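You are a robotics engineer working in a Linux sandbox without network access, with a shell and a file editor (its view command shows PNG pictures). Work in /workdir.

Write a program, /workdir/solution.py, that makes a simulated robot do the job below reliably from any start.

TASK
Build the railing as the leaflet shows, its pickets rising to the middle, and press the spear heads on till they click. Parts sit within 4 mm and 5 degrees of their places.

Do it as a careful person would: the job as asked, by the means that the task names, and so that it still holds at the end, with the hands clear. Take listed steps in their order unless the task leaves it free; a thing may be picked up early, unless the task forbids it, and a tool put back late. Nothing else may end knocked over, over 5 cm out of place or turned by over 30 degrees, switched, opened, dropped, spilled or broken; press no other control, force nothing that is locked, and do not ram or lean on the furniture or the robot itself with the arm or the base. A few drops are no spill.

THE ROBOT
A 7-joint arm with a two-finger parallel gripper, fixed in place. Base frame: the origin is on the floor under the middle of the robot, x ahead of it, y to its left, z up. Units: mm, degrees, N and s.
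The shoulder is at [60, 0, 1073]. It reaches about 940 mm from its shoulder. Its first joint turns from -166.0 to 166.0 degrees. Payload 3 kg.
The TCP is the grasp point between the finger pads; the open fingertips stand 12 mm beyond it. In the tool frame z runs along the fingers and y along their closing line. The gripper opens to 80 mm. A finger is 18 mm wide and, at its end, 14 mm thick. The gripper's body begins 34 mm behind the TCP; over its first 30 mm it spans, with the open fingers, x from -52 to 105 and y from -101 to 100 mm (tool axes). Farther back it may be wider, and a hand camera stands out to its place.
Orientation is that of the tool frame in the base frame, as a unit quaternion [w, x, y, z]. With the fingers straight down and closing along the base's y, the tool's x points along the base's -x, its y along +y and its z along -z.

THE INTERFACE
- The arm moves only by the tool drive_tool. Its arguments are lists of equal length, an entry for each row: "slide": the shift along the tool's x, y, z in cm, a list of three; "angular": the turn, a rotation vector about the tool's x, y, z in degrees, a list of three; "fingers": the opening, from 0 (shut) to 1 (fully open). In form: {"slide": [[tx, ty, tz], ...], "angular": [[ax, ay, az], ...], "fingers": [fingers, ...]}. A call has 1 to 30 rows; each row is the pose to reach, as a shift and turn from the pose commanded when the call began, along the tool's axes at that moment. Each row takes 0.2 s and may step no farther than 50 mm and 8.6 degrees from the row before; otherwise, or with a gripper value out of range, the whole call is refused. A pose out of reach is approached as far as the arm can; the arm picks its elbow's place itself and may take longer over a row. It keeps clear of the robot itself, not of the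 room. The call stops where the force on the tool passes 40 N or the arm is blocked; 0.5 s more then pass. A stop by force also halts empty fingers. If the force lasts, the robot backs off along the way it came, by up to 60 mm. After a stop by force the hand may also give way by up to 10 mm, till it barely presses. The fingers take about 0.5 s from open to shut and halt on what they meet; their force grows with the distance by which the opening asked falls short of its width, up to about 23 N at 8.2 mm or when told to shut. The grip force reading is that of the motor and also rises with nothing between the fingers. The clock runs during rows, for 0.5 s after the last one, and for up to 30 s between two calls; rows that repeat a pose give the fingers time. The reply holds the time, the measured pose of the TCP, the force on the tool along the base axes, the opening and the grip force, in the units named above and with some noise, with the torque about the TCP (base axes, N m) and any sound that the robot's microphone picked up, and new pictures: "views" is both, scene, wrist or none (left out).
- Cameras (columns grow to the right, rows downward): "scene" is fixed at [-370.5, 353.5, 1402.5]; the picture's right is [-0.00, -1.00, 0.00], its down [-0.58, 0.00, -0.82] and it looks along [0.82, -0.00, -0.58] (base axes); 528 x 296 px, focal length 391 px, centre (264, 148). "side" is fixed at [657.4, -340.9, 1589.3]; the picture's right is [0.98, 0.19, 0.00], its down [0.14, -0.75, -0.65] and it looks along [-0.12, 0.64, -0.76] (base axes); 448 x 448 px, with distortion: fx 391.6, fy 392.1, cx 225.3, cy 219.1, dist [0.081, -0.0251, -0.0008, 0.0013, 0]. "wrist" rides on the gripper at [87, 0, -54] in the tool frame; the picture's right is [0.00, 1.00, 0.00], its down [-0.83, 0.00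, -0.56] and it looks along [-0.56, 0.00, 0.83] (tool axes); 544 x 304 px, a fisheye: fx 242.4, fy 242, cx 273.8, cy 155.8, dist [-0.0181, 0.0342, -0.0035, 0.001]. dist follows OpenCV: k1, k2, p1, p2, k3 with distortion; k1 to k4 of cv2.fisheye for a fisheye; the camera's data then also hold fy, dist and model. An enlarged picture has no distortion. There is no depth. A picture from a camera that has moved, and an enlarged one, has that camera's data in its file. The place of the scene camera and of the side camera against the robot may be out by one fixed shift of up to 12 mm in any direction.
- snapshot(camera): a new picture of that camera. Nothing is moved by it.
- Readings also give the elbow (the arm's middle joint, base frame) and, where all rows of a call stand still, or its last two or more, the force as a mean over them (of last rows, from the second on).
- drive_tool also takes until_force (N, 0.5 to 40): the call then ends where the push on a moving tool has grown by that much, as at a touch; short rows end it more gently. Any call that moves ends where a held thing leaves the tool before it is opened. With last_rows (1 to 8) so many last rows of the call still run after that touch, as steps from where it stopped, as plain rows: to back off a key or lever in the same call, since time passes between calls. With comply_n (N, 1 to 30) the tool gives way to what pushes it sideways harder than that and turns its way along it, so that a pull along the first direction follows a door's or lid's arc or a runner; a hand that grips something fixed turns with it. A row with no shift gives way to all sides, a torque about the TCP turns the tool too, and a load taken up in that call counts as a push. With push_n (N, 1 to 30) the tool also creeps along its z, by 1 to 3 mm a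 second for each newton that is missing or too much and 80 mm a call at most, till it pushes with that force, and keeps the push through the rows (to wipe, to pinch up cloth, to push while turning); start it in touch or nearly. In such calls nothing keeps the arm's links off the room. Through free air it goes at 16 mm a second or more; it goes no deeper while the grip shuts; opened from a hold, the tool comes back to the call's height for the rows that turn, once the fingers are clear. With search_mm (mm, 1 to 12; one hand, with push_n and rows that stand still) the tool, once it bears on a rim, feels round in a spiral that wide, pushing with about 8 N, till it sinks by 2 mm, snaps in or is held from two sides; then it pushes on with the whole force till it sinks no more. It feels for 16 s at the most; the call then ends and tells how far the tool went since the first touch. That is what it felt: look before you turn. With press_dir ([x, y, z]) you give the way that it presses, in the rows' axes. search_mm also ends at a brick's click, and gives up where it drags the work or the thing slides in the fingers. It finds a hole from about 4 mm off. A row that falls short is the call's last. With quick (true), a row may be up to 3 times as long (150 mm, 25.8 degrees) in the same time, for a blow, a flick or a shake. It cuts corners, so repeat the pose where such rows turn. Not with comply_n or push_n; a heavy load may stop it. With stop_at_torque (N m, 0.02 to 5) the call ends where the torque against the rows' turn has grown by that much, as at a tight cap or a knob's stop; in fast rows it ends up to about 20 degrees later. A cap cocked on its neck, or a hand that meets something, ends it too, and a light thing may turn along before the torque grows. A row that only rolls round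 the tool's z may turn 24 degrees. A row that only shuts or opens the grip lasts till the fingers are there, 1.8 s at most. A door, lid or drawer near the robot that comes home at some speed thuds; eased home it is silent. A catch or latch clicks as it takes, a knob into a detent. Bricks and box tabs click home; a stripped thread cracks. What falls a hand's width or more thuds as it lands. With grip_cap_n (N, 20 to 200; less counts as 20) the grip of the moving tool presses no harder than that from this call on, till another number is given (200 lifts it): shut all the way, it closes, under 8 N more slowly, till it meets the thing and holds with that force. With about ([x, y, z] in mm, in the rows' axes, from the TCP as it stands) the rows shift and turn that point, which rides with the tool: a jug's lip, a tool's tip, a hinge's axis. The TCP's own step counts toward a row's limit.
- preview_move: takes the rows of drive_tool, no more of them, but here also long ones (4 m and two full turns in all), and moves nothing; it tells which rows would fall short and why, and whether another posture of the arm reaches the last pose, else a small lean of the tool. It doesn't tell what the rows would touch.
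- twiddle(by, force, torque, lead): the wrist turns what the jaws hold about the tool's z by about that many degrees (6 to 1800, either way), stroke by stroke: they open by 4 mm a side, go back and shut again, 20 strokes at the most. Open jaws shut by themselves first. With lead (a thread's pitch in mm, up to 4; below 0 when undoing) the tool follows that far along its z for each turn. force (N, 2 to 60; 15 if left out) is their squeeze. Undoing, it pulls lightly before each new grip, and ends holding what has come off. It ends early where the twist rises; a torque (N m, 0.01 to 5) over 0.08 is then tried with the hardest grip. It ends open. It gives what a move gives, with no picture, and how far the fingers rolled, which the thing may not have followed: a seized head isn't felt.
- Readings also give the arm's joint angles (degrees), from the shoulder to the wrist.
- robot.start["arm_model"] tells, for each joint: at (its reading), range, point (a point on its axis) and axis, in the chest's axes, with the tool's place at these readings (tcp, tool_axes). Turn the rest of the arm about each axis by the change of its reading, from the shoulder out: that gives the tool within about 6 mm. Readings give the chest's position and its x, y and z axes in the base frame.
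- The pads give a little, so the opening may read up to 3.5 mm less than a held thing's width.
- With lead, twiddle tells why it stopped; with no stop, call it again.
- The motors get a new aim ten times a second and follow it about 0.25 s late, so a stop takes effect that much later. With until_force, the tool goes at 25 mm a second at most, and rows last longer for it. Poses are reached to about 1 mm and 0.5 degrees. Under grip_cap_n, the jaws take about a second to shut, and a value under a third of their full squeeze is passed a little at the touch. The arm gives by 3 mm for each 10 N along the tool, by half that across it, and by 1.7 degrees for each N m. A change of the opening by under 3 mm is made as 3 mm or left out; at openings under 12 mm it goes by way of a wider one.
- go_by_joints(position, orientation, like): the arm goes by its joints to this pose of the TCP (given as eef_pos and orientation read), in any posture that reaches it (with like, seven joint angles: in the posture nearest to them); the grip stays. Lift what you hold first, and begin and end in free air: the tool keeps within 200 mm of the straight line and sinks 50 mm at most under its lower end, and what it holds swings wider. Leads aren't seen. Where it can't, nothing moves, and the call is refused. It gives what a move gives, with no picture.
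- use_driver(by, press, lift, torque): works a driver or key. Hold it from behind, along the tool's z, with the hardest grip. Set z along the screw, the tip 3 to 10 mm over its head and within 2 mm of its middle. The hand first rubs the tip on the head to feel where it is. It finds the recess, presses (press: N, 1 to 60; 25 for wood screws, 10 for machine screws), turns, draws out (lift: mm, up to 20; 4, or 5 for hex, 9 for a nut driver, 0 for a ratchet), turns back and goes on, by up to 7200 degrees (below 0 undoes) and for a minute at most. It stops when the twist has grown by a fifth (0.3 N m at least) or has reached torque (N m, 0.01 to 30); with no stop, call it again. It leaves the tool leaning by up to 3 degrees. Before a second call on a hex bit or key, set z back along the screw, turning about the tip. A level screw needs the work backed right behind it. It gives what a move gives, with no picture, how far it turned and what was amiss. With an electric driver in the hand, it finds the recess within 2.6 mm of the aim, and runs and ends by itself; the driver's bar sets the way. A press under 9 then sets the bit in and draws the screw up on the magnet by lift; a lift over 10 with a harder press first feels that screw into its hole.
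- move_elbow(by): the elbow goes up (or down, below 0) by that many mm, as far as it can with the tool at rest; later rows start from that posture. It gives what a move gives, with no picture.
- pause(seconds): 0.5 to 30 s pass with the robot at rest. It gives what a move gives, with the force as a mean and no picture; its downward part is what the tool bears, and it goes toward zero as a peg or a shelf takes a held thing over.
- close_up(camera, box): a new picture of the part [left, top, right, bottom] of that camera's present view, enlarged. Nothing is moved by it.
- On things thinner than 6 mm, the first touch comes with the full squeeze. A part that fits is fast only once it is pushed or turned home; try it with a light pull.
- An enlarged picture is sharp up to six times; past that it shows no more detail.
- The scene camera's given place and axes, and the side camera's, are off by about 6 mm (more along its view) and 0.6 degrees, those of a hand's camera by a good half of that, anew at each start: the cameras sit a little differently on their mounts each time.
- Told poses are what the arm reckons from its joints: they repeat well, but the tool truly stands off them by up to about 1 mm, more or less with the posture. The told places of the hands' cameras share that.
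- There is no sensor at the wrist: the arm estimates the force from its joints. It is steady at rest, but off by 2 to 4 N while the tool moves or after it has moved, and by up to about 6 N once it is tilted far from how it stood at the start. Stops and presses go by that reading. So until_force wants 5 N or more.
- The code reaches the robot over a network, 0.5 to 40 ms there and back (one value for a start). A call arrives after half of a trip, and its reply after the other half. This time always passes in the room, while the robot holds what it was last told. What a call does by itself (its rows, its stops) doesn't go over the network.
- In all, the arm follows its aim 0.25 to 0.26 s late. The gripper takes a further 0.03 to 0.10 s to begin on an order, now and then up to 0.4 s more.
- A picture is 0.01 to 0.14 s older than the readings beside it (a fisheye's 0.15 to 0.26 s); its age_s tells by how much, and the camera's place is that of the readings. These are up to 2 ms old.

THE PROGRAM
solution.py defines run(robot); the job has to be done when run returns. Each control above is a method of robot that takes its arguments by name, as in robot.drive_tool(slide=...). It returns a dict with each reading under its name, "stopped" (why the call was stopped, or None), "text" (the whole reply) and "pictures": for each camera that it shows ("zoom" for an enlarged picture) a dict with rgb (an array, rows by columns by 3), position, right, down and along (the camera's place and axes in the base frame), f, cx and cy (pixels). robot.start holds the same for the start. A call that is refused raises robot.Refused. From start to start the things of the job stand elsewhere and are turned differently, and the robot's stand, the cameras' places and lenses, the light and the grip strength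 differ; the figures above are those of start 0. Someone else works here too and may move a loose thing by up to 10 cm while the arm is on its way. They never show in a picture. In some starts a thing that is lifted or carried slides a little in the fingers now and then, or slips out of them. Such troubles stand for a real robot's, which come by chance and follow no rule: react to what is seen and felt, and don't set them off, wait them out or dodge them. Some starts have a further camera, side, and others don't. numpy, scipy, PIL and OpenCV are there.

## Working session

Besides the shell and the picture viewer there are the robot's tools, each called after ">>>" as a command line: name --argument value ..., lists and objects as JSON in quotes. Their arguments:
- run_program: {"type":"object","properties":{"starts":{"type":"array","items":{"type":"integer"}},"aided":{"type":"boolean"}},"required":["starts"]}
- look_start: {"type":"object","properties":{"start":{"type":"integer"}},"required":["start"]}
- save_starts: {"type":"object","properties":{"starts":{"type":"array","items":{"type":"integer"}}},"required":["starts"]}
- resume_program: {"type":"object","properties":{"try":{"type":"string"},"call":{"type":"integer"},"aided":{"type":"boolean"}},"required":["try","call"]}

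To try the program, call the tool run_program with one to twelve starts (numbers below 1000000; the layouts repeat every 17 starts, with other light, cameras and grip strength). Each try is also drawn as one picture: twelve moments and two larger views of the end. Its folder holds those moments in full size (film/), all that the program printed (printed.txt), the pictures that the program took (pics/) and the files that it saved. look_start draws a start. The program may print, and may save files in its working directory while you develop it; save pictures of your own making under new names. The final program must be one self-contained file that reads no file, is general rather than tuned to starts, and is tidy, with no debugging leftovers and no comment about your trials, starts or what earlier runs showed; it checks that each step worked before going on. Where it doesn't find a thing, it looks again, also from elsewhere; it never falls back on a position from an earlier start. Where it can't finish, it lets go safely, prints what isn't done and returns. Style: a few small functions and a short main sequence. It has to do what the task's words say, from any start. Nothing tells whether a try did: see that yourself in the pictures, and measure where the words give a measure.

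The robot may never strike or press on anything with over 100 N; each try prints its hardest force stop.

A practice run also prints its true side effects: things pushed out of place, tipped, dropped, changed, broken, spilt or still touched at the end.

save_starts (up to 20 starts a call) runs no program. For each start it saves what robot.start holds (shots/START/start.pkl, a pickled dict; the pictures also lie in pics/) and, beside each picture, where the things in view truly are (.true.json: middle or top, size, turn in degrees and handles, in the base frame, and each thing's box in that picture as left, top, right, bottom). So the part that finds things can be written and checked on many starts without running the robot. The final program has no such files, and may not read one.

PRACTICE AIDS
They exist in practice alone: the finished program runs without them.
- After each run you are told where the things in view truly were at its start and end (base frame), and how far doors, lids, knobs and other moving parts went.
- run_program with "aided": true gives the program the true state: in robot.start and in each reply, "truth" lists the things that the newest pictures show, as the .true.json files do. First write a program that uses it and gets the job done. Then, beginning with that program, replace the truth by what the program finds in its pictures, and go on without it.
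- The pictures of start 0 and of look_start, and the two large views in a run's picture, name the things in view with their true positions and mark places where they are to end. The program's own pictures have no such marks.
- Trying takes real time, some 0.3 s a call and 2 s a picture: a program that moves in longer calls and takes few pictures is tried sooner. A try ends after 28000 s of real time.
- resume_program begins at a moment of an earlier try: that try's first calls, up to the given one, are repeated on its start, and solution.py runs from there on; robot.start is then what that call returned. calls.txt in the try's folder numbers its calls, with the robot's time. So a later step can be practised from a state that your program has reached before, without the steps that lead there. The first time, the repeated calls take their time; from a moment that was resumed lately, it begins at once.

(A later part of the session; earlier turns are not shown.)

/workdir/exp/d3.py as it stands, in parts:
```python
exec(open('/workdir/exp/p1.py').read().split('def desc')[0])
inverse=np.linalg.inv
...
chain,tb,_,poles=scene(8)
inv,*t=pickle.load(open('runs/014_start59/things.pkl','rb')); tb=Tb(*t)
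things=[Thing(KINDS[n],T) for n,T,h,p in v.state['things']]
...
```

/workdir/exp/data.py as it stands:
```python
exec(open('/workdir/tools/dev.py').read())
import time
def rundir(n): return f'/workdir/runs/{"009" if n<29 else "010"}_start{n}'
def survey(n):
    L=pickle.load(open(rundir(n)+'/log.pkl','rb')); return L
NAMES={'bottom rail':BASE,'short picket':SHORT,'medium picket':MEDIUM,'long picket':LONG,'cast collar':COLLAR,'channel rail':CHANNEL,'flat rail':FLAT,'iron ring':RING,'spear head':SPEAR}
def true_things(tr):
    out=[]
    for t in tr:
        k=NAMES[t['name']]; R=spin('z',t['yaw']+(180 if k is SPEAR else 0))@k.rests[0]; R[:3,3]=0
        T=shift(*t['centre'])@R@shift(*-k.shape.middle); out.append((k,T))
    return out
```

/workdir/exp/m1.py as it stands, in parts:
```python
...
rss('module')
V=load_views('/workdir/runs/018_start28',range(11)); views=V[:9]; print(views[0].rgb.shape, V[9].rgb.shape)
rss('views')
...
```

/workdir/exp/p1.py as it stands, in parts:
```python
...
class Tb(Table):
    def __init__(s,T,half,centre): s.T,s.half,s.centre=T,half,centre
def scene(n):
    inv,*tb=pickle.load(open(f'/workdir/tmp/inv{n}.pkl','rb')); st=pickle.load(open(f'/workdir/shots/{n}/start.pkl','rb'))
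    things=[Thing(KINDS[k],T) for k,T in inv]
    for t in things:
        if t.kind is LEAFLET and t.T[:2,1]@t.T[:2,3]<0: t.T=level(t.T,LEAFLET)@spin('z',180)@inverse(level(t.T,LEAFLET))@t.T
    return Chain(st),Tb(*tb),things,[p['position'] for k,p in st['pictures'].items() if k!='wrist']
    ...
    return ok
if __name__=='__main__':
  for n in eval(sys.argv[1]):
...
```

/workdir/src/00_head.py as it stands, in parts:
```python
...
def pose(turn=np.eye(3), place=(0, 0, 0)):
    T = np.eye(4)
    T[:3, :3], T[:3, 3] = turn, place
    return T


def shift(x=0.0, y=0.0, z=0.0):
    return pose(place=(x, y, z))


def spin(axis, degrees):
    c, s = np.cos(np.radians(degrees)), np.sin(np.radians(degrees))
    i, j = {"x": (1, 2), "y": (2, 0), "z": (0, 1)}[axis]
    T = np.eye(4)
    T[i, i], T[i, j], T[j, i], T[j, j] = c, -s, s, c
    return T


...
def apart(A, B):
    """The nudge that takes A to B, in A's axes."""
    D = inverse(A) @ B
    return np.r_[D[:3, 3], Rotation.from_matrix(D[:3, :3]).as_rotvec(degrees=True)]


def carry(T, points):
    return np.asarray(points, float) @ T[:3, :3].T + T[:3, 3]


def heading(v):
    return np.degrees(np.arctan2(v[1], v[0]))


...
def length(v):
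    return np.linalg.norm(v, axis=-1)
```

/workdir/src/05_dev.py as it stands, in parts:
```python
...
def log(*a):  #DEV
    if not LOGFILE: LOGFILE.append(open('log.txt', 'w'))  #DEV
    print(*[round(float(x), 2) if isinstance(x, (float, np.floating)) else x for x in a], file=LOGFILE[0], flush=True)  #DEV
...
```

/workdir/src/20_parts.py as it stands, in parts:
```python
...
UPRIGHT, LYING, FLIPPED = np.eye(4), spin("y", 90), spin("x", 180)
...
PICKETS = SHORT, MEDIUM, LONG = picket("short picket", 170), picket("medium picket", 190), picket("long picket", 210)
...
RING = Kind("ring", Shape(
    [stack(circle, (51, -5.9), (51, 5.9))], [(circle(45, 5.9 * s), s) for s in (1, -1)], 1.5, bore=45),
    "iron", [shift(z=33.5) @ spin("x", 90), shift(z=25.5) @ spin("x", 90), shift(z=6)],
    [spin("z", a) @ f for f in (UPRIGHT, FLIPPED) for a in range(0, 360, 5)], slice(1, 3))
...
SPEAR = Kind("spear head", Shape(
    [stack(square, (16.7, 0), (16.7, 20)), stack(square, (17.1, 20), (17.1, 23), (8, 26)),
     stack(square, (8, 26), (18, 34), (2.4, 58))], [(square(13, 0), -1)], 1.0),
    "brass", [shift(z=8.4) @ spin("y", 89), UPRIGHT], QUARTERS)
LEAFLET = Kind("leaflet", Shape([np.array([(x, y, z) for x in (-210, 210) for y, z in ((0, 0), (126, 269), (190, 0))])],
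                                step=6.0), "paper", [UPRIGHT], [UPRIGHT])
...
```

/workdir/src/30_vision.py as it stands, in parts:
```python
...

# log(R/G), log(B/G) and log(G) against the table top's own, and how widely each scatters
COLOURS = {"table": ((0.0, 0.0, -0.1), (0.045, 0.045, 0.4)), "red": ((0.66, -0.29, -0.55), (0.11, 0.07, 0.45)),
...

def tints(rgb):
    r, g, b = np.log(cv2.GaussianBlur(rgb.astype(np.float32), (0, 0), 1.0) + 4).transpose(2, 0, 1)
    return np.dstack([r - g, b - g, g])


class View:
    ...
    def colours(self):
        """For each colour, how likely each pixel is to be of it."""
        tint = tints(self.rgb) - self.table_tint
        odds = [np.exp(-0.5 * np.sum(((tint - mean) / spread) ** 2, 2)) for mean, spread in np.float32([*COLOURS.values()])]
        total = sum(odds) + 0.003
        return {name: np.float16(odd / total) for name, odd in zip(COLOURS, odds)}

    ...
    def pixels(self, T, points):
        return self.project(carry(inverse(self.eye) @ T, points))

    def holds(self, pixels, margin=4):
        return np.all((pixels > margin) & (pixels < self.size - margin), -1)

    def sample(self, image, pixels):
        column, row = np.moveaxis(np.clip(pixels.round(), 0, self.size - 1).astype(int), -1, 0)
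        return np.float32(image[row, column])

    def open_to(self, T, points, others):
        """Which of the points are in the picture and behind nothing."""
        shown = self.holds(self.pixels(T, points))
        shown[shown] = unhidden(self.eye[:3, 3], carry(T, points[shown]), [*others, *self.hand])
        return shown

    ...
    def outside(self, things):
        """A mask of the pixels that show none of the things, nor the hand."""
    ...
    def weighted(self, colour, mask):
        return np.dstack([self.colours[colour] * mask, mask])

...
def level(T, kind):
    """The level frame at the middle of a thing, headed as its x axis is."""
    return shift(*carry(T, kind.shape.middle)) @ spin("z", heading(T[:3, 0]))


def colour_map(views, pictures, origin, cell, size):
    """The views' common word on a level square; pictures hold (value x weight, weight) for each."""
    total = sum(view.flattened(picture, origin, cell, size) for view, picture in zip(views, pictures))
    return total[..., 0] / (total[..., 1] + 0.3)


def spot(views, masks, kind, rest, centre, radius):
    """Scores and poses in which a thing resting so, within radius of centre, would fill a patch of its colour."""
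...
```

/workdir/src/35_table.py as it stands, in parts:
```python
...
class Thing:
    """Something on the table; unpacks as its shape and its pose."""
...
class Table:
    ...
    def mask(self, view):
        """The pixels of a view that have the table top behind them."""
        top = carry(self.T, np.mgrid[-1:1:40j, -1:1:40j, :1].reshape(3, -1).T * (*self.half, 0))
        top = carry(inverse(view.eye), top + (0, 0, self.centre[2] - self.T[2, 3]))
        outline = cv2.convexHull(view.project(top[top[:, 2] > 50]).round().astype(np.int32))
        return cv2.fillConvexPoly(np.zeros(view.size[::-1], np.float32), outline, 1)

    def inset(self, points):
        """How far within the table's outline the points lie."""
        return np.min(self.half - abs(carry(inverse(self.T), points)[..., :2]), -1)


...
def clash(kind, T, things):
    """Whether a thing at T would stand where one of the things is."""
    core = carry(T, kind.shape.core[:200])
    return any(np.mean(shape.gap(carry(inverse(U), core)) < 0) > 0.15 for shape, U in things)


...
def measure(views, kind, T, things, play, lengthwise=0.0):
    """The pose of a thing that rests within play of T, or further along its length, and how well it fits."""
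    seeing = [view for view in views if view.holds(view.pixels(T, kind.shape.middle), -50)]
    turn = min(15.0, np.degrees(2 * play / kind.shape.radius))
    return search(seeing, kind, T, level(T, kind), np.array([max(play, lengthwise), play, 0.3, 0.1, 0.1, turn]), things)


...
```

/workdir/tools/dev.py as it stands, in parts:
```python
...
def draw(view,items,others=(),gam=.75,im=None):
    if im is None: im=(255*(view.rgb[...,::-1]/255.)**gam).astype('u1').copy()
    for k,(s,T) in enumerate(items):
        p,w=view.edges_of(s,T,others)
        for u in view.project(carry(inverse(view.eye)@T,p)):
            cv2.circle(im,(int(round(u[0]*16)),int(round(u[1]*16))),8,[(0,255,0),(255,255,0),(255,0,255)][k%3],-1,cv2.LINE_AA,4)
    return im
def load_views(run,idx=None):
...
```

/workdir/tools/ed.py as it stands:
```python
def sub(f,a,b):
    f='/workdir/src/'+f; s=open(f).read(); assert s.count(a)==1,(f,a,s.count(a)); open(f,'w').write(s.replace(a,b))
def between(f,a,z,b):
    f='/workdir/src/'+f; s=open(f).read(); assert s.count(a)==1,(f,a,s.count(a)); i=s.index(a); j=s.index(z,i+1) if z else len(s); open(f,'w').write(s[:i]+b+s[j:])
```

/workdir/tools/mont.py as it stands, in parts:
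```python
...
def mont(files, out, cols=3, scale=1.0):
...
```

View /workdir/tmp/a.png

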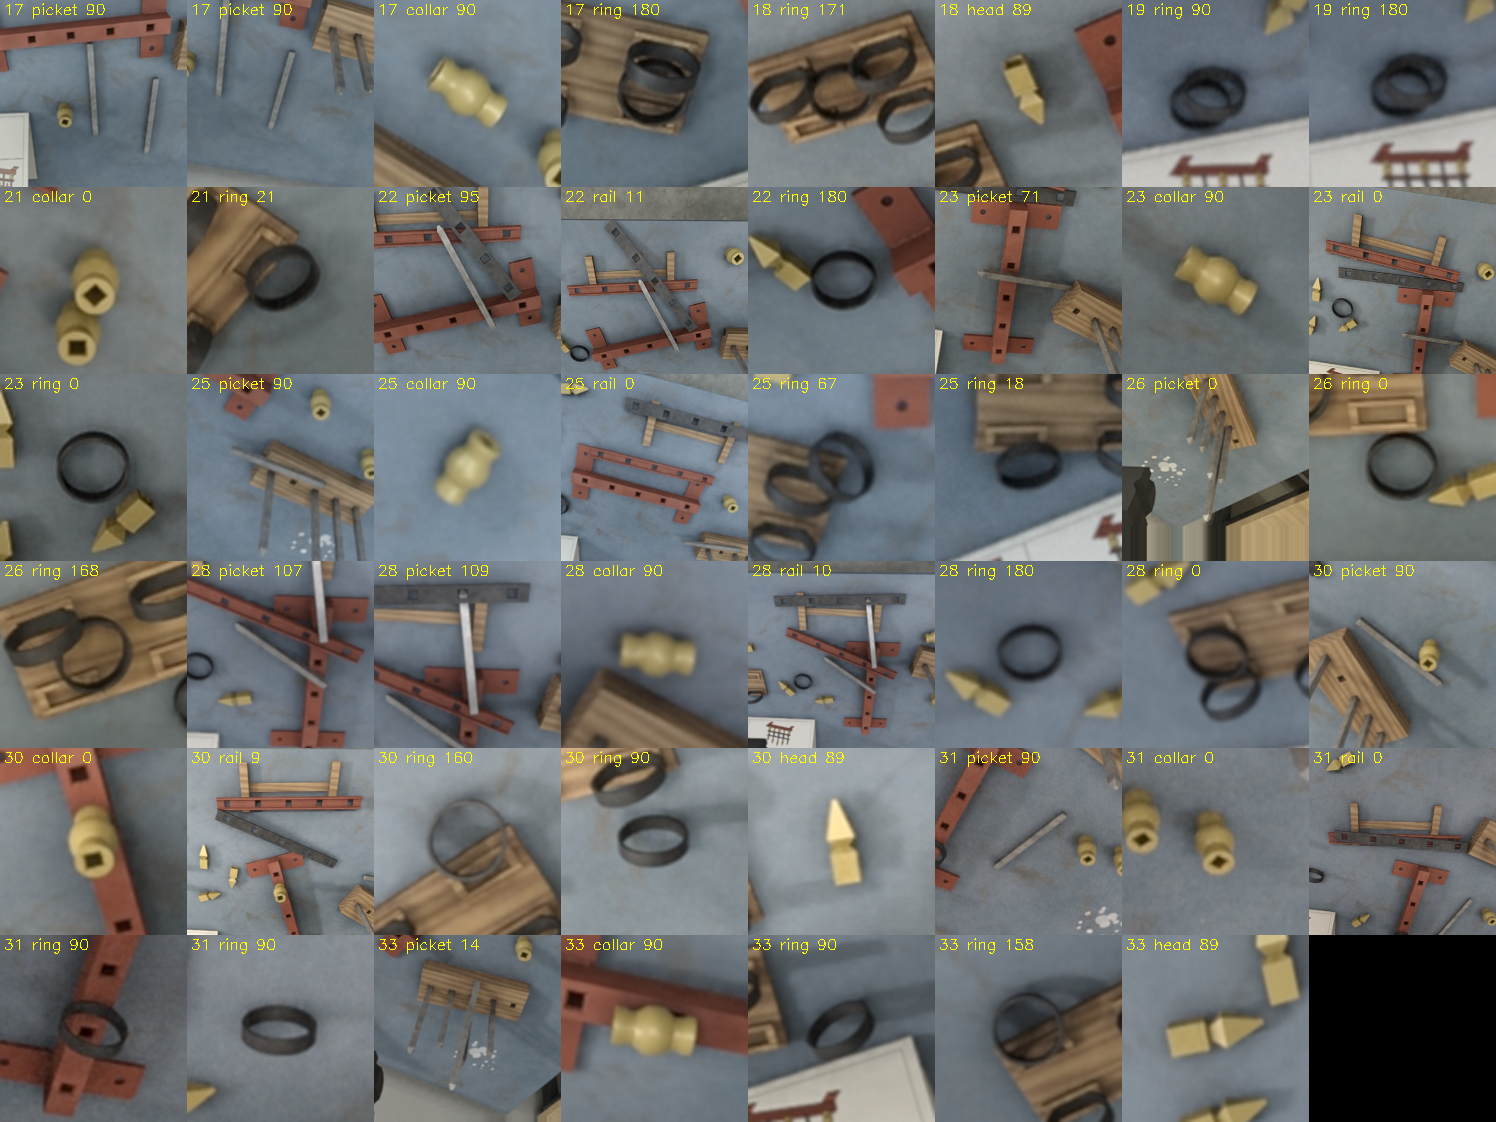

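```bash
cd /workdir; export OMP_NUM_THREADS=1 OPENBLAS_NUM_THREADS=1; python - <<'E'
exec(open('/workdir/tools/ed.py').read())
between('30_vision.py','def level(T, kind):','def colour_map','''def level(T, kind):
    """The level frame at the middle of a thing, headed along its length or, if that is upright, its x axis."""
    along = T[:3, np.argmax(kind.shape.high - kind.shape.low)]
    return shift(*carry(T, kind.shape.middle)) @ spin("z", heading(along if abs(along[2]) < 0.7 else T[:3, 0]))


''')
s=open('/workdir/src/30_vision.py').read()
s+='''

def tumble(views, masks, kind, centre, radius):
    """Poses, best first, in which a thing in any attitude, within radius of centre, would fill a space of its colour."""
    shape, rng, cell, corner = kind.shape, np.random.default_rng(0), 3.5, centre - (radius, radius, 0)
    pictures = [view.weighted(kind.colour, mask) for view, mask in zip(views, masks)]
    space = np.array([np.float16(colour_map(views, pictures, corner + (0, 0, cell * k), cell, int(2 * radius / cell)))
                      for k in range(60)]).T
    space[:, :, [0, -1]] = 0
    probes = np.float32(np.vstack([shape.core[:50], shape.halo[:50]]) - shape.middle)

    def scores(turns, places):
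        cells = (probes @ np.float32(turns.as_matrix()).transpose(0, 2, 1) + np.float32(places[:, None] - corner)) / cell
        filled = space[tuple(np.clip(cells + 0.5, 0, np.array(space.shape) - 1).astype(np.int16).T)]
        return filled[:50].mean(0, float) - 0.8 * filled[50:].mean(0, float) + np.minimum(cells[:, :50, 2].min(1), 0) / 4

    seeds = np.argwhere(space > 0.6 * space.max())
    turns = Rotation.from_quat(rng.normal(size=(6000, 4)))
    places = corner + cell * rng.choice(seeds, 6000) - turns.apply(rng.choice(probes[:50], 6000))
    best = scores(turns, places)
    for stride in np.geomspace(10, 1, 120):
        keep = np.argsort(-best)[:max(200, int(len(best) * 0.96))]
        turns, places, best = turns[keep], places[keep], best[keep]
        reach = stride * rng.uniform(size=(len(best), 1))
        new_turns = turns * Rotation.from_rotvec(rng.normal(size=places.shape) * reach / length(shape.core.std(0)[[[1, 2], [0, 2], [0, 1]]]))
        new_places = places + rng.normal(size=places.shape) * reach
        new = scores(new_turns, new_places)
        better = new > best
        turns[better], places[better], best[better] = new_turns[better], new_places[better], new[better]
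    TB[:] = -np.sort(-best)  #DEV
    return [pose(turns[i].as_matrix(), places[i]) @ shift(*-shape.middle) for i in np.argsort(-best)]
TB = []  #DEV
'''
open('/workdir/src/30_vision.py','w').write(s)
between('35_table.py','def guesses(','def measure(','''def masks_for(views, table, kind, things):
    """For each view, the pixels over the table that show none of the things that could be taken for a kind."""
    masked = [thing for thing in things if kind.colour in (thing.kind.colour, "wood") or thing.kind is LEAFLET
              or (kind.colour, thing.kind.colour) == ("brass", "wood")]
    return [view.outside(masked) * table.mask(view) for view in views]


def guesses(views, table, kind, rests, things):
    """Rough poses, best first, of things of a kind that rest on the table."""
    masks = masks_for(views, table, kind, things)
    spots = [entry for rest in rests for entry in spot(views, masks, kind, rest, table.centre, 650)]
    return [T for _, T in sorted(spots, key=lambda entry: -entry[0]) if table.inset(level(T, kind)[:3, 3]) > 0]


''')
E
cat > exp/d2.py <<'E'
exec(open('/workdir/exp/p1.py').read().split("def scene")[0])
def mess_case(run):
    vs=load_views(run); V=vs[-9:]; st=V[-1].state
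    th,TT,half,centre=pickle.load(open(run+'/things.pkl','rb')); tb=Tb(TT,half,centre)
    things=[Thing(KINDS[n],T) for n,T,h,p in st['things']]
    truth={}
    for v in V:
        for t in v.state['truth']:
            if not any(u['name']==t['name'] and length(np.subtract(u['centre'],t['centre']))<4 for u in truth.values()): truth[len(truth)]=t
    truth=list(truth.values())
    name=lambda t:[k for k in KINDS.values() if t['name'].endswith(k.name)][0]
    for t in truth: t['kind']=name(t)
    # drop the things that are not truly there
    things=[x for x in things if x.kind.colour in('wood','paper') or x.kind is SPEAR or any(t['kind'] is x.kind and length(x.middle-t['centre'])<6 for t in truth)]
    lost=[t for t in truth if not any(x.kind is t['kind'] and length(x.middle-t['centre'])<6 for x in things)]
    return V,tb,things,lost,truth
def tilt(T): return np.degrees(np.arccos(np.clip(T[2,2],-1,1)))
if __name__=='__main__':
  for run in sorted(glob.glob('/workdir/runs/018_start'+sys.argv[1])):
    V,tb,things,lost,truth=mess_case(run)
    for kind in {t['kind'] for t in lost}:
        t0=time.time(); P=tumble(V,masks_for(V,tb,kind,things),kind,tb.centre,650); D=[];S=[]
        for T,s in zip(P,TB):
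            if not clash(kind,T,[(kind.shape,U) for U in D]): D.append(T); S.append(s)
        for t in lost:
            if t['kind'] is kind:
                d=[length(carry(T,kind.shape.middle)-t['centre']) for T in D]; i=int(np.argmin(d))
                print(run[-2:],kind.name,'tilt',t['tilt'],'rank',i,'of',len(D),'err',(carry(D[i],kind.shape.middle)-t['centre']).round(0),round(tilt(D[i])),np.array(S[:5]),round(time.time()-t0),flush=True)
E
(python exp/d2.py '[12][1-79]' > tmp/d2a.txt 2>&1 &  python exp/d2.py '[123][08]' > tmp/d2b.txt 2>&1;  python exp/d2.py '3[13]' >> tmp/d2b.txt 2>&1; wait); cat tmp/d2a.txt tmp/d2b.txt
```

```text
17 ring tilt 90 rank 0 of 17 err [ 4. -2. -7.] 92 [0.65 0.61 0.61 0.6  0.57] 9
17 ring tilt 180 rank 1 of 17 err [ 1. -0.  5.] 5 [0.65 0.61 0.61 0.6  0.57] 9
17 long picket tilt 90 rank 1 of 69 err [-219. -235.    6.] 86 [0.76 0.7  0.67 0.63 0.62] 7
17 collar tilt 90 rank 0 of 1 err [ 0.  2. -4.] 90 [0.89] 7
17 medium picket tilt 90 rank 58 of 65 err [-11. -13.   7.] 94 [0.72 0.69 0.62 0.62 0.62] 7
17 flat rail tilt 0 rank 3 of 101 err [-12.  20.   5.] 103 [0.65 0.63 0.61 0.6  0.57] 7
19 spear head tilt 89 rank 0 of 2 err [-1. -2.  1.] 94 [0.83 0.66] 8
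19 ring tilt 90 rank 1 of 17 err [ 2. -2.  1.] 94 [0.58 0.57 0.57 0.56 0.55] 6
19 ring tilt 180 rank 1 of 17 err [-31. -11.  21.] 94 [0.58 0.57 0.57 0.56 0.55] 6
19 collar tilt 0 rank 0 of 1 err [-2. -2.  1.] 171 [0.82] 6
19 flat rail tilt 0 rank 0 of 90 err [ 1.  1. -6.] 30 [0.67 0.58 0.54 0.53 0.53] 7
19 short picket tilt 0 rank 20 of 56 err [1. 4. 2.] 5 [0.75 0.69 0.67 0.64 0.62] 6
19 short picket tilt 0 rank 20 of 56 err [-50.  71.   2.] 5 [0.75 0.69 0.67 0.64 0.62] 6
21 collar tilt 0 rank 1 of 2 err [-1. -0.  0.] 14 [0.79 0.77] 8
21 ring tilt 21 rank 0 of 25 err [-0.  1. -0.] 18 [0.71 0.62 0.55 0.54 0.53] 6
21 ring tilt 90 rank 1 of 25 err [-1.  1. -1.] 88 [0.71 0.62 0.55 0.54 0.53] 6
21 channel rail tilt 0 rank 0 of 58 err [ -6.   6. -12.] 172 [0.7  0.64 0.63 0.62 0.59] 7
21 medium picket tilt 0 rank 3 of 94 err [-1.  1. -1.] 177 [0.74 0.68 0.64 0.62 0.62] 7
21 short picket tilt 0 rank 51 of 60 err [ 3. 19.  0.] 25 [0.7  0.68 0.66 0.64 0.62] 6
22 ring tilt 180 rank 2 of 11 err [ 123. -177.   33.] 84 [0.63 0.61 0.6  0.59 0.59] 7
22 ring tilt 90 rank 2 of 11 err [-2.  5.  5.] 84 [0.63 0.61 0.6  0.59 0.59] 7
22 long picket tilt 95 rank 4 of 35 err [-43.  -4. -26.] 86 [0.75 0.73 0.69 0.66 0.63] 7
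22 collar tilt 0 rank 0 of 1 err [-0.  1.  0.] 20 [0.83] 6
22 medium picket tilt 0 rank 2 of 29 err [-2.  2. -6.] 179 [0.74 0.7  0.66 0.65 0.64] 5
22 flat rail tilt 11 rank 0 of 80 err [-0.  2. -4.] 91 [0.63 0.59 0.57 0.56 0.52] 5
23 ring tilt 0 rank 10 of 14 err [-102.  -35.   19.] 108 [0.6  0.59 0.56 0.56 0.55] 6
23 ring tilt 90 rank 0 of 14 err [ 2.  0. -2.] 94 [0.6  0.59 0.56 0.56 0.55] 6
23 medium picket tilt 71 rank 1 of 54 err [-4.  4. -1.] 110 [0.78 0.74 0.72 0.65 0.65] 4
23 medium picket tilt 0 rank 3 of 54 err [ 1.  2. 19.] 3 [0.78 0.74 0.72 0.65 0.65] 4
23 flat rail tilt 0 rank 0 of 91 err [ 4. -4. 14.] 94 [0.71 0.59 0.59 0.57 0.53] 5
23 collar tilt 90 rank 0 of 1 err [ 2. -0. -1.] 87 [0.89] 5
25 ring tilt 67 rank 1 of 19 err [ 1. -1. -3.] 69 [0.47 0.47 0.46 0.45 0.44] 6
25 ring tilt 18 rank 0 of 19 err [-1.  2. 11.] 33 [0.47 0.47 0.46 0.45 0.44] 6
25 channel rail tilt 0 rank 0 of 53 err [ 19. -22.   2.] 113 [0.61 0.56 0.56 0.53 0.51] 5
25 short picket tilt 90 rank 0 of 74 err [ 4.  2. -3.] 83 [0.53 0.52 0.5  0.49 0.47] 5
25 collar tilt 90 rank 0 of 1 err [-1.  0. -2.] 86 [0.88] 3
26 ring tilt 0 rank 0 of 28 err [-301.  135.   21.] 95 [0.64 0.61 0.6  0.6  0.6 ] 5
26 ring tilt 168 rank 25 of 28 err [  74. -277.   80.] 60 [0.64 0.61 0.6  0.6  0.6 ] 5
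26 long picket tilt 0 rank 91 of 121 err [  2.   6. -41.] 18 [0.79 0.76 0.71 0.7  0.69] 5
26 collar tilt 0 rank 1 of 2 err [-1. -2.  1.] 17 [0.81 0.75] 3
26 flat rail tilt 0 rank 10 of 97 err [  2. -21.  -3.] 22 [0.79 0.78 0.75 0.74 0.71] 4
26 short picket tilt 0 rank 75 of 101 err [42. 78. 42.] 2 [0.78 0.77 0.72 0.7  0.68] 4
18 spear head tilt 89 rank 0 of 1 err [ 1.  0. -1.] 90 [0.85] 9
18 ring tilt 90 rank 12 of 21 err [ 4.  1. -5.] 89 [0.64 0.64 0.62 0.6  0.59] 7
18 ring tilt 171 rank 12 of 21 err [-8. 55. 11.] 89 [0.64 0.64 0.62 0.6  0.59] 7
18 collar tilt 0 rank 0 of 1 err [-0.  1. -1.] 17 [0.83] 7
18 medium picket tilt 0 rank 2 of 56 err [-0.  3. -2.] 176 [0.82 0.77 0.73 0.69 0.69] 7
18 flat rail tilt 0 rank 0 of 80 err [ 3. -3. -1.] 166 [0.73 0.71 0.64 0.63 0.61] 7
18 short picket tilt 0 rank 6 of 55 err [ 0. -0. -3.] 168 [0.79 0.77 0.72 0.7  0.7 ] 7
28 ring tilt 180 rank 20 of 23 err [-125.   58.   17.] 117 [0.61 0.58 0.56 0.55 0.55] 9
28 ring tilt 0 rank 6 of 23 err [-3.  2.  7.] 18 [0.61 0.58 0.56 0.55 0.55] 9
28 channel rail tilt 10 rank 0 of 59 err [-0.  4. -4.] 169 [0.65 0.58 0.56 0.55 0.54] 7
28 short picket tilt 107 rank 12 of 74 err [-2.  5. -2.] 100 [0.73 0.68 0.68 0.66 0.64] 7
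28 short picket tilt 109 rank 38 of 74 err [-67. -54. -15.] 98 [0.73 0.68 0.68 0.66 0.64] 7
28 collar tilt 90 rank 0 of 1 err [ 1. -2. -1.] 84 [0.9] 6
30 spear head tilt 89 rank 0 of 1 err [1. 2. 1.] 89 [0.84] 8
30 ring tilt 160 rank 3 of 15 err [-0. -2.  1.] 155 [0.65 0.61 0.59 0.58 0.57] 6
30 ring tilt 90 rank 8 of 15 err [-1. -1.  2.] 91 [0.65 0.61 0.59 0.58 0.57] 6
30 long picket tilt 0 rank 23 of 42 err [ 1. -1. -8.] 23 [0.83 0.71 0.69 0.69 0.65] 6
30 collar tilt 0 rank 1 of 2 err [-2. -0. -8.] 15 [0.78 0.72] 6
30 flat rail tilt 9 rank 0 of 83 err [ 5. -6.  1.] 48 [0.75 0.65 0.58 0.5  0.5 ] 7
30 short picket tilt 90 rank 5 of 37 err [ 11. -18.   3.] 90 [0.79 0.77 0.77 0.76 0.72] 6
31 spear head tilt 89 rank 0 of 1 err [ 3. -0.  3.] 85 [0.87] 8
31 ring tilt 90 rank 4 of 9 err [-0.  1. -1.] 88 [0.64 0.63 0.63 0.62 0.6 ] 5
31 ring tilt 90 rank 2 of 9 err [-129.  -22.   -0.] 88 [0.64 0.63 0.63 0.62 0.6 ] 5
31 long picket tilt 0 rank 2 of 60 err [ 2.  0. -9.] 178 [0.73 0.71 0.64 0.64 0.64] 5
31 collar tilt 0 rank 1 of 2 err [ 1. -1.  1.] 22 [0.82 0.82] 5
31 flat rail tilt 0 rank 9 of 67 err [-4.  4.  6.] 36 [0.68 0.58 0.58 0.57 0.57] 5
31 short picket tilt 90 rank 15 of 62 err [ -77. -228.   19.] 104 [0.74 0.74 0.72 0.66 0.65] 5
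33 collar tilt 90 rank 0 of 1 err [1. 0. 1.] 96 [0.83] 6
33 spear head tilt 89 rank 0 of 2 err [3. 3. 2.] 91 [0.85 0.69] 4
33 ring tilt 90 rank 0 of 27 err [ 1. -1.  0.] 91 [0.68 0.5  0.49 0.48 0.47] 5
33 ring tilt 158 rank 5 of 27 err [-1.  0.  6.] 156 [0.68 0.5  0.49 0.48 0.47] 5
33 long picket tilt 14 rank 53 of 105 err [ -2.  -3. -18.] 31 [0.58 0.54 0.49 0.49 0.48] 5
33 channel rail tilt 0 rank 0 of 54 err [-1.  6.  0.] 62 [0.63 0.63 0.61 0.61 0.61] 5
```

```bash
cd /workdir; export OMP_NUM_THREADS=1 OPENBLAS_NUM_THREADS=1; cat > exp/d3.py <<'E'
exec(open('/workdir/exp/d2.py').read().split("if __name__")[0])
ims=[]
for r,k in [(17,2),(22,1),(26,2)]:
    run=f'/workdir/runs/018_start{r}'; V,tb,things,lost,truth=mess_case(run); O=load_views(run,range(9))[:9]
    v,o=V[k],O[k]; m=masks_for([v],tb,RING,things)[0]
    print(apart(o.tool,v.tool))
    a=(255*(v.rgb[...,::-1]/255.)**.75).astype('u1'); b=(np.float32(v.colours['iron'])*255).astype('u1'); b=np.dstack([b,b,b]); b[m==0]=(80,0,0)
    d=length(cv2.GaussianBlur(v.lab,(0,0),1)-cv2.GaussianBlur(o.lab,(0,0),1)); d=np.clip(d*15,0,255).astype('u1')
    ims+=[cv2.resize(x,(500,500)) for x in (a,b,np.dstack([d,d,d]))]
mont(ims,'/workdir/tmp/a.png',3)
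E
rm -f tmp/a.png; python exp/d3.py
```

```text
[-0.04  0.2   0.07 -0.1  -0.02 -0.25]
[-0.08 -0.35  0.37 -0.07  0.05 -0.14]
[-0.16 -0.25  0.36  0.28  0.11 -0.13]
```

View /workdir/tmp/a.png

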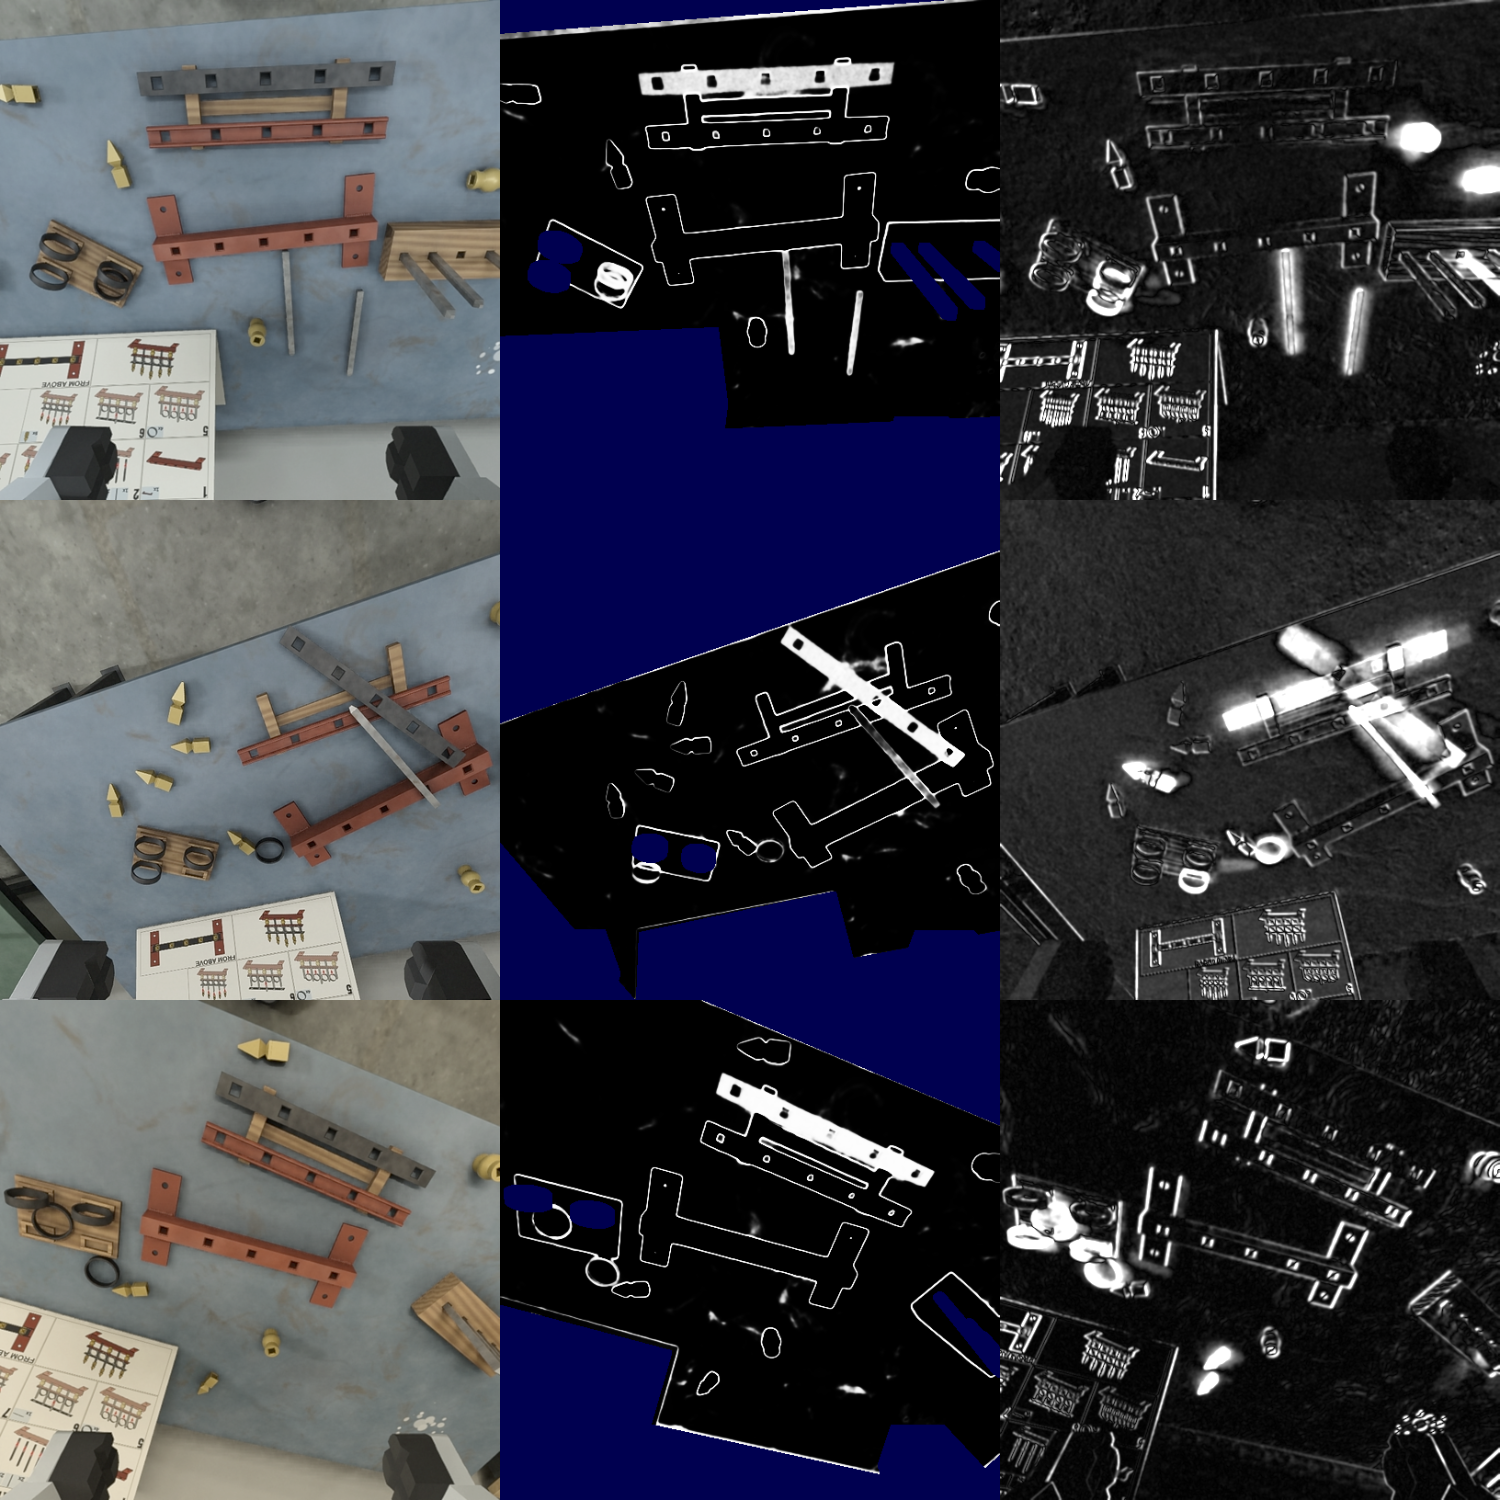

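```bash
cd /workdir; export OMP_NUM_THREADS=1 OPENBLAS_NUM_THREADS=1; cat > exp/d4.py <<'E'
exec(open('/workdir/exp/d2.py').read().split("if __name__")[0])
# tint statistics at the true fallen iron things, against the bare table
import collections
def true_T(t):
    k=t['kind']
    return shift(*t['centre'])@spin('z',t['yaw'])@(LYING if k in PICKETS and t['tilt']==90 else np.eye(4))@shift(*-k.shape.middle)
for r in (17,19,22,23,25,26,28,30,31):
    run=f'/workdir/runs/018_start{r}'; V,tb,things,lost,truth=mess_case(run)
    for t in lost:
        if (t['kind'] is RING and t['tilt'] in (0,180)) or (t['kind'] in PICKETS and t['tilt']==90):
            T=true_T(t); c=t['kind'].shape.core[:200]; out=[]
            for v in V:
                p=v.pixels(T,c); ok=v.open_to(T,c,things)
                if ok.sum()>100: out.append(np.median(v.sample(tints(v.rgb)-v.table_tint,p[ok]),0))
            print(r,t['kind'].name,' '.join(str(o.round(2)) for o in out[::2]))
    X=[]
    for v in V:
        m=cv2.erode(v.outside(things+[Thing(t['kind'],true_T(t)) for t in lost])*tb.mask(v),np.ones((5,5)))>0; X.append((tints(v.rgb)-v.table_tint)[m][::7])
    X=np.vstack(X); print(r,'table lum pct',np.percentile(X[:,2],[.1,.5,2,10,50,90,99]))
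E
python exp/d4.py
```

```text
17 long picket [-0.01 -0.01 -0.17] [ 0. -0. -0.] [ 0.01 -0.    0.11] [ 0.01 -0.01  0.15]
17 medium picket [-0.02  0.   -0.06] [-0.01 -0.   -0.05] [0.   0.   0.03] [ 0.01 -0.    0.05]
17 ring [ 0.18 -0.19 -1.29] [ 0.2  -0.19 -1.19] [ 0.19 -0.17 -0.89]
17 table lum pct [-0.71 -0.47 -0.28 -0.1   0.12  0.26  0.35]
19 ring [ 0.02 -0.   -0.98] [ 0.04 -0.01 -1.17] [ 0.03 -0.02 -0.84]
19 table lum pct [-0.52 -0.37 -0.19 -0.01  0.17  0.31  0.42]
22 ring [ 0.04 -0.03 -1.42] [ 0.04 -0.03 -1.25] [ 0.05 -0.02 -0.79]
22 table lum pct [-0.82 -0.52 -0.28 -0.07  0.14  0.3   0.42]
23 ring [ 0.05 -0.05 -1.19] [ 0.04 -0.05 -0.97] [ 0.06 -0.05 -0.63]
23 table lum pct [-0.96 -0.64 -0.42 -0.16  0.09  0.31  0.44]
25 short picket [ 0.3  -0.34 -0.1 ] [ 0.26 -0.27 -0.04] [ 0.3  -0.34 -0.13]
25 table lum pct [-0.49 -0.32 -0.2  -0.06  0.12  0.28  0.38]
26 ring [ 0.05 -0.07 -1.12] [ 0.05 -0.07 -1.25] [ 0.06 -0.07 -0.92]
26 table lum pct [-1.17 -0.71 -0.37 -0.11  0.11  0.28  0.43]
28 ring [ 0.02 -0.   -0.98] [ 0.01  0.   -0.97] [ 0.04 -0.01 -0.68] [ 0.04 -0.02 -0.95]
28 ring [ 0.25 -0.2  -1.12] [ 0.23 -0.19 -1.1 ] [ 0.24 -0.22 -0.94]
28 table lum pct [-0.93 -0.61 -0.34 -0.09  0.1   0.25  0.36]
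30 short picket [-0.03  0.01 -0.13] [-0.03  0.01 -0.28] [-0.02  0.01 -0.17]
30 table lum pct [-0.84 -0.65 -0.47 -0.22  0.04  0.26  0.4 ]
31 short picket [-0.01  0.01 -0.04] [-0.01  0.01  0.06] [-0.   -0.    0.19]
31 table lum pct [-0.66 -0.46 -0.29 -0.06  0.15  0.29  0.38]
```

```bash
cd /workdir; export OMP_NUM_THREADS=1 OPENBLAS_NUM_THREADS=1; sed -i "s/spin('z',t\['yaw'\])@(LYING/spin('z',t['yaw']+90)@(LYING/; s/(t\['kind'\] is RING and t\['tilt'\] in (0,180)) or //; s/for r in (17,19,22,23,25,26,28,30,31)/for r in (17,25,30,31)/" exp/d4.py; python exp/d4.py; python - <<'E'
exec(open('/workdir/exp/d2.py').read().split("if __name__")[0])
V,tb,things,lost,truth=mess_case('/workdir/runs/018_start22')
for a in (60,150):
  T=shift(459,440,777)@spin('z',a)@LYING@shift(*-LONG.shape.middle); c=LONG.shape.core[:200]; c=c[abs(c[:,2]-105)<20]
  print(a,[np.median(v.sample(tints(v.rgb)-v.table_tint,v.pixels(T,c)),0).round(2) for v in V if v.holds(v.pixels(T,c)).all()])
print(V[0].table_tint)
E
```

```text
17 long picket [ 0.11 -0.12  0.02] [ 0.11 -0.12  0.06] [ 0.1  -0.11  0.11] [ 0.11 -0.1   0.44]
17 medium picket [ 0.1  -0.12 -0.03] [ 0.1  -0.12  0.02] [ 0.1  -0.11  0.11] [ 0.11 -0.1   0.28]
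17 table lum pct [-1.07 -0.62 -0.37 -0.11  0.12  0.26  0.35]
25 short picket [ 0.23 -0.23 -0.07] [ 0.24 -0.25 -0.05] [ 0.13 -0.12 -0.03]
25 table lum pct [-1.06 -0.63 -0.33 -0.09  0.12  0.28  0.38]
30 short picket [ 0.11 -0.12 -0.02] [ 0.11 -0.13 -0.14] [ 0.11 -0.11  0.01]
30 table lum pct [-1.01 -0.83 -0.63 -0.26  0.04  0.26  0.4 ]
31 short picket [ 0.1  -0.12  0.04] [ 0.1  -0.12  0.13] [ 0.1  -0.1   0.49]
31 table lum pct [-0.76 -0.47 -0.29 -0.06  0.15  0.29  0.38]
60 [array([ 0.11, -0.11,  0.2 ], dtype=float32), array([ 0.12, -0.12,  0.2 ], dtype=float32), array([ 0.12, -0.12,  0.21], dtype=float32), array([ 0.12, -0.12,  0.28], dtype=float32), array([ 0.11, -0.12, -1.09], dtype=float32), array([ 0.11, -0.1 ,  0.74], dtype=float32), array([ 0.11, -0.1 ,  0.48], dtype=float32), array([ 0.08, -0.08,  0.64], dtype=float32)]
150 [array([-0.02,  0.02, -0.15], dtype=float32), array([-0.03,  0.02, -0.16], dtype=float32), array([-0.01,  0.01, -0.11], dtype=float32), array([ 0.11, -0.12, -1.12], dtype=float32), array([-0.  ,  0.  , -0.02], dtype=float32), array([-0.01,  0.  , -0.18], dtype=float32), array([ 0.07, -0.08,  0.65], dtype=float32)]
[-0.11  0.07  4.49]
```

```bash
cd /workdir; export OMP_NUM_THREADS=1 OPENBLAS_NUM_THREADS=1; python - <<'E'
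exec(open('/workdir/tools/ed.py').read())
between('30_vision.py','# log(R/G)','def tints','''# For each shade of a colour: log(R/G), log(B/G) and log(G) against the table top's own, and how widely each scatters
COLOURS = {"table": [((0.0, 0.0, -0.1), (0.045, 0.045, 0.4))],
           "red": [((0.66, -0.29, -0.55), (0.11, 0.07, 0.45))],
           "brass": [((0.22, -0.58, 0.15), (0.045, 0.11, 0.5))],
           "wood": [((0.32, -0.41, 0.0), (0.045, 0.06, 0.35))],
           "paper": [((0.15, -0.2, 0.75), (0.07, 0.09, 0.25))],
           "iron": [((0.15, -0.14, -0.65), (0.06, 0.07, 0.4)), ((0.07, -0.06, -1.2), (0.07, 0.07, 0.2)),
                    ((0.115, -0.115, 0.15), (0.025, 0.025, 0.35))]}


''')
sub('30_vision.py','''        odds = [np.exp(-0.5 * np.sum(((tint - mean) / spread) ** 2, 2)) for mean, spread in np.float32([*COLOURS.values()])]
''','''        odds = [sum(np.exp(-0.5 * np.sum(((tint - mean) / spread) ** 2, 2)) for mean, spread in np.float32(shades))
                for shades in COLOURS.values()]
''')
between('35_table.py','def masks_for(','def guesses(','''def masks_for(views, table, kind, things):
    """For each view, the pixels over the table that show neither a thing's outline nor one that looks like a kind."""
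    alike = [thing for thing in things if kind.colour in (thing.kind.colour, "wood") or thing.kind is LEAFLET
             or (kind.colour, thing.kind.colour) == ("brass", "wood")]
    outlines = [cv2.morphologyEx(cv2.dilate(view.outside(things), np.ones((5, 5))), cv2.MORPH_GRADIENT, np.ones((5, 5))) for view in views]
    return [view.outside(alike) * table.mask(view) * (1 - outline) for view, outline in zip(views, outlines)]


''')
s=open('/workdir/exp/d2.py').read()
s=s.replace("    # drop the things","""    for n,T in th:
        x=Thing(KINDS[n],T)
        if not any(y.kind is x.kind and length(y.middle-x.middle)<6 for y in things) and x.kind is not SPEAR: things.append(x)
    # drop the things""")
open('/workdir/exp/d2.py','w').write(s)
E
(python exp/d2.py '[12][1-79]' > tmp/d2a.txt 2>&1 &  python exp/d2.py '[123][08]' > tmp/d2b.txt 2>&1;  python exp/d2.py '3[13]' >> tmp/d2b.txt 2>&1; wait); cat tmp/d2a.txt tmp/d2b.txt | grep -v "collar\|spear"
```

```text
17 medium picket tilt 90 rank 1 of 79 err [ 1. -1.  8.] 93 [0.77 0.74 0.68 0.59 0.55] 10
17 long picket tilt 90 rank 0 of 81 err [-4. -5.  5.] 88 [0.78 0.67 0.62 0.61 0.58] 7
17 ring tilt 180 rank 0 of 27 err [ 1. -1.  0.] 5 [0.67 0.51 0.49 0.49 0.48] 7
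19 ring tilt 90 rank 1 of 4 err [ 0. -1.  1.] 87 [0.7  0.63 0.48 0.48] 9
19 ring tilt 180 rank 0 of 4 err [-3. -2.  3.] 4 [0.7  0.63 0.48 0.48] 9
21 ring tilt 21 rank 0 of 18 err [-1.  1.  1.] 23 [0.75 0.6  0.58 0.55 0.54] 9
22 ring tilt 180 rank 2 of 10 err [-299.   26.   18.] 111 [0.63 0.62 0.61 0.6  0.59] 9
22 long picket tilt 95 rank 8 of 37 err [ 1.  2. -4.] 80 [0.75 0.69 0.64 0.64 0.63] 7
22 flat rail tilt 11 rank 0 of 78 err [ 3.  8. -2.] 39 [0.67 0.66 0.6  0.56 0.56] 7
23 ring tilt 0 rank 12 of 14 err [-126.  -12.   15.] 53 [0.62 0.61 0.6  0.6  0.58] 8
23 medium picket tilt 71 rank 1 of 58 err [-0. -2.  5.] 66 [0.82 0.78 0.66 0.65 0.63] 7
23 flat rail tilt 0 rank 52 of 82 err [-18. -11.  10.] 32 [0.69 0.69 0.62 0.6  0.59] 8
25 ring tilt 67 rank 1 of 9 err [0. 0. 2.] 72 [0.64 0.6  0.54 0.52 0.5 ] 8
25 ring tilt 18 rank 0 of 9 err [ 1.  1. -2.] 17 [0.64 0.6  0.54 0.52 0.5 ] 8
25 channel rail tilt 0 rank 1 of 57 err [ 8. -9. -0.] 85 [0.62 0.61 0.56 0.55 0.53] 6
25 short picket tilt 90 rank 0 of 53 err [ 3.  5. -6.] 87 [0.73 0.62 0.55 0.52 0.51] 6
26 ring tilt 0 rank 0 of 39 err [-1.  1.  2.] 176 [0.71 0.63 0.62 0.62 0.6 ] 7
26 ring tilt 168 rank 0 of 39 err [ 67.  73. -11.] 176 [0.71 0.63 0.62 0.62 0.6 ] 7
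26 long picket tilt 0 rank 115 of 116 err [ 44. 149.  36.] 75 [0.79 0.73 0.71 0.68 0.68] 6
18 ring tilt 171 rank 0 of 10 err [0. 0. 4.] 14 [0.54 0.43 0.43 0.41 0.41] 9
28 ring tilt 180 rank 6 of 20 err [-122.   36.   17.] 114 [0.59 0.59 0.57 0.55 0.55] 11
28 ring tilt 0 rank 10 of 20 err [-262. -177.    6.] 105 [0.59 0.59 0.57 0.55 0.55] 11
28 channel rail tilt 10 rank 0 of 66 err [ 0. -1.  0.] 54 [0.64 0.52 0.52 0.49 0.48] 8
28 short picket tilt 107 rank 0 of 73 err [-2.  1.  1.] 107 [0.76 0.72 0.69 0.66 0.66] 8
28 short picket tilt 109 rank 69 of 73 err [20. 28.  5.] 107 [0.76 0.72 0.69 0.66 0.66] 8
30 ring tilt 160 rank 7 of 13 err [-1. -1.  4.] 160 [0.71 0.63 0.6  0.59 0.57] 6
30 ring tilt 90 rank 0 of 13 err [-1. -0.  1.] 91 [0.71 0.63 0.6  0.59 0.57] 6
30 flat rail tilt 9 rank 0 of 80 err [-1. -0. -2.] 59 [0.76 0.58 0.58 0.53 0.52] 7
30 short picket tilt 90 rank 0 of 28 err [ 1. -3.  3.] 89 [0.86 0.83 0.8  0.72 0.68] 6
31 ring tilt 90 rank 4 of 15 err [ 1. -1.  1.] 89 [0.72 0.67 0.66 0.64 0.64] 6
31 ring tilt 90 rank 0 of 15 err [1. 0. 1.] 89 [0.72 0.67 0.66 0.64 0.64] 6
31 flat rail tilt 0 rank 3 of 69 err [-6.  9. -2.] 42 [0.7  0.65 0.62 0.61 0.6 ] 7
31 short picket tilt 90 rank 0 of 51 err [-11.  -6.   2.] 90 [0.74 0.72 0.7  0.69 0.67] 6
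33 ring tilt 90 rank 0 of 24 err [ 1. -0.  3.] 89 [0.75 0.53 0.53 0.53 0.52] 8
33 ring tilt 158 rank 20 of 24 err [-3.  3. 10.] 28 [0.75 0.53 0.53 0.53 0.52] 8
33 long picket tilt 14 rank 5 of 81 err [-1. -5. -4.] 162 [0.63 0.58 0.57 0.56 0.55] 6
```

```bash
cd /workdir; export OMP_NUM_THREADS=1 OPENBLAS_NUM_THREADS=1; cat > exp/d5.py <<'E'
exec(open('/workdir/exp/d2.py').read().split("if __name__")[0])
ims=[]
for r,kind in [(22,RING),(28,RING),(26,LONG)]:
    run=f'/workdir/runs/018_start{r}'; V,tb,things,lost,truth=mess_case(run); M=masks_for(V,tb,kind,things)
    P=tumble(V,M,kind,tb.centre,650); D=[]
    for T,s in zip(P,TB):
        if not clash(kind,T,[(kind.shape,U) for U in D]): D.append(T)
    for T in D[:6]: print(r,carry(T,kind.shape.middle),round(tilt(T)),tb.inset(carry(T,kind.shape.middle)))
    c=carry(D[0],kind.shape.middle)[None]; order=sorted(range(9),key=lambda k:length(V[k].pixels(np.eye(4),c)[0]-272))
    for j,k in enumerate(order[:2]):
        v=V[k]; b=(np.float32(v.colours['iron'])*255).astype('u1'); b=np.dstack([b,b,b]); b[M[k]==0]=(80,0,0)
        if j==0: ims.append(cv2.resize(draw(v,[(kind.shape,T) for T in D[:6]]),(500,500)))
        ims.append(cv2.resize(draw(v,[(kind.shape,T) for T in D[:6]],im=b),(500,500)))
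mont(ims,'/workdir/tmp/a.png',3)
E
rm -f tmp/a.png; python exp/d5.py
```

```text
22 [399.35 251.65 764.1 ] 113 32.5279537414209
22 [415.34 494.95 768.08] 84 215.86879272415138
22 [412.47 399.52 763.93] 111 146.360379945452
22 [421.33 481.58 765.35] 83 210.64974265709645
22 [392.92 248.75 766.05] 90 25.930333562976443
22 [406.18 360.89 766.34] 87 114.59690718819354
28 [542.76 530.76 765.49] 66 288.9798290659336
28 [380.13 276.91 766.74] 103 -5.5134975092745435
28 [457.2  197.63 769.09] 109 -7.078689656146935
28 [313.15 338.33 775.85] 107 -9.446397226742874
28 [431.82 212.59 801.59] 105 -14.44719069808167
28 [272.6  384.75 770.26] 79 -5.2988589857030775
26 [ 803.89 -447.76  755.  ] 85 10.441407625422016
26 [ 696.23 -436.37  771.1 ] 74 21.831901619515747
26 [ 648.79 -443.61  759.42] 85 14.599494695823068
26 [1027.42  236.97  749.84] 92 6.11583677598162
26 [ 929.74 -447.39  752.99] 89 10.811771468304755
26 [ 741.2  -429.86  784.87] 113 28.348798076281923
```

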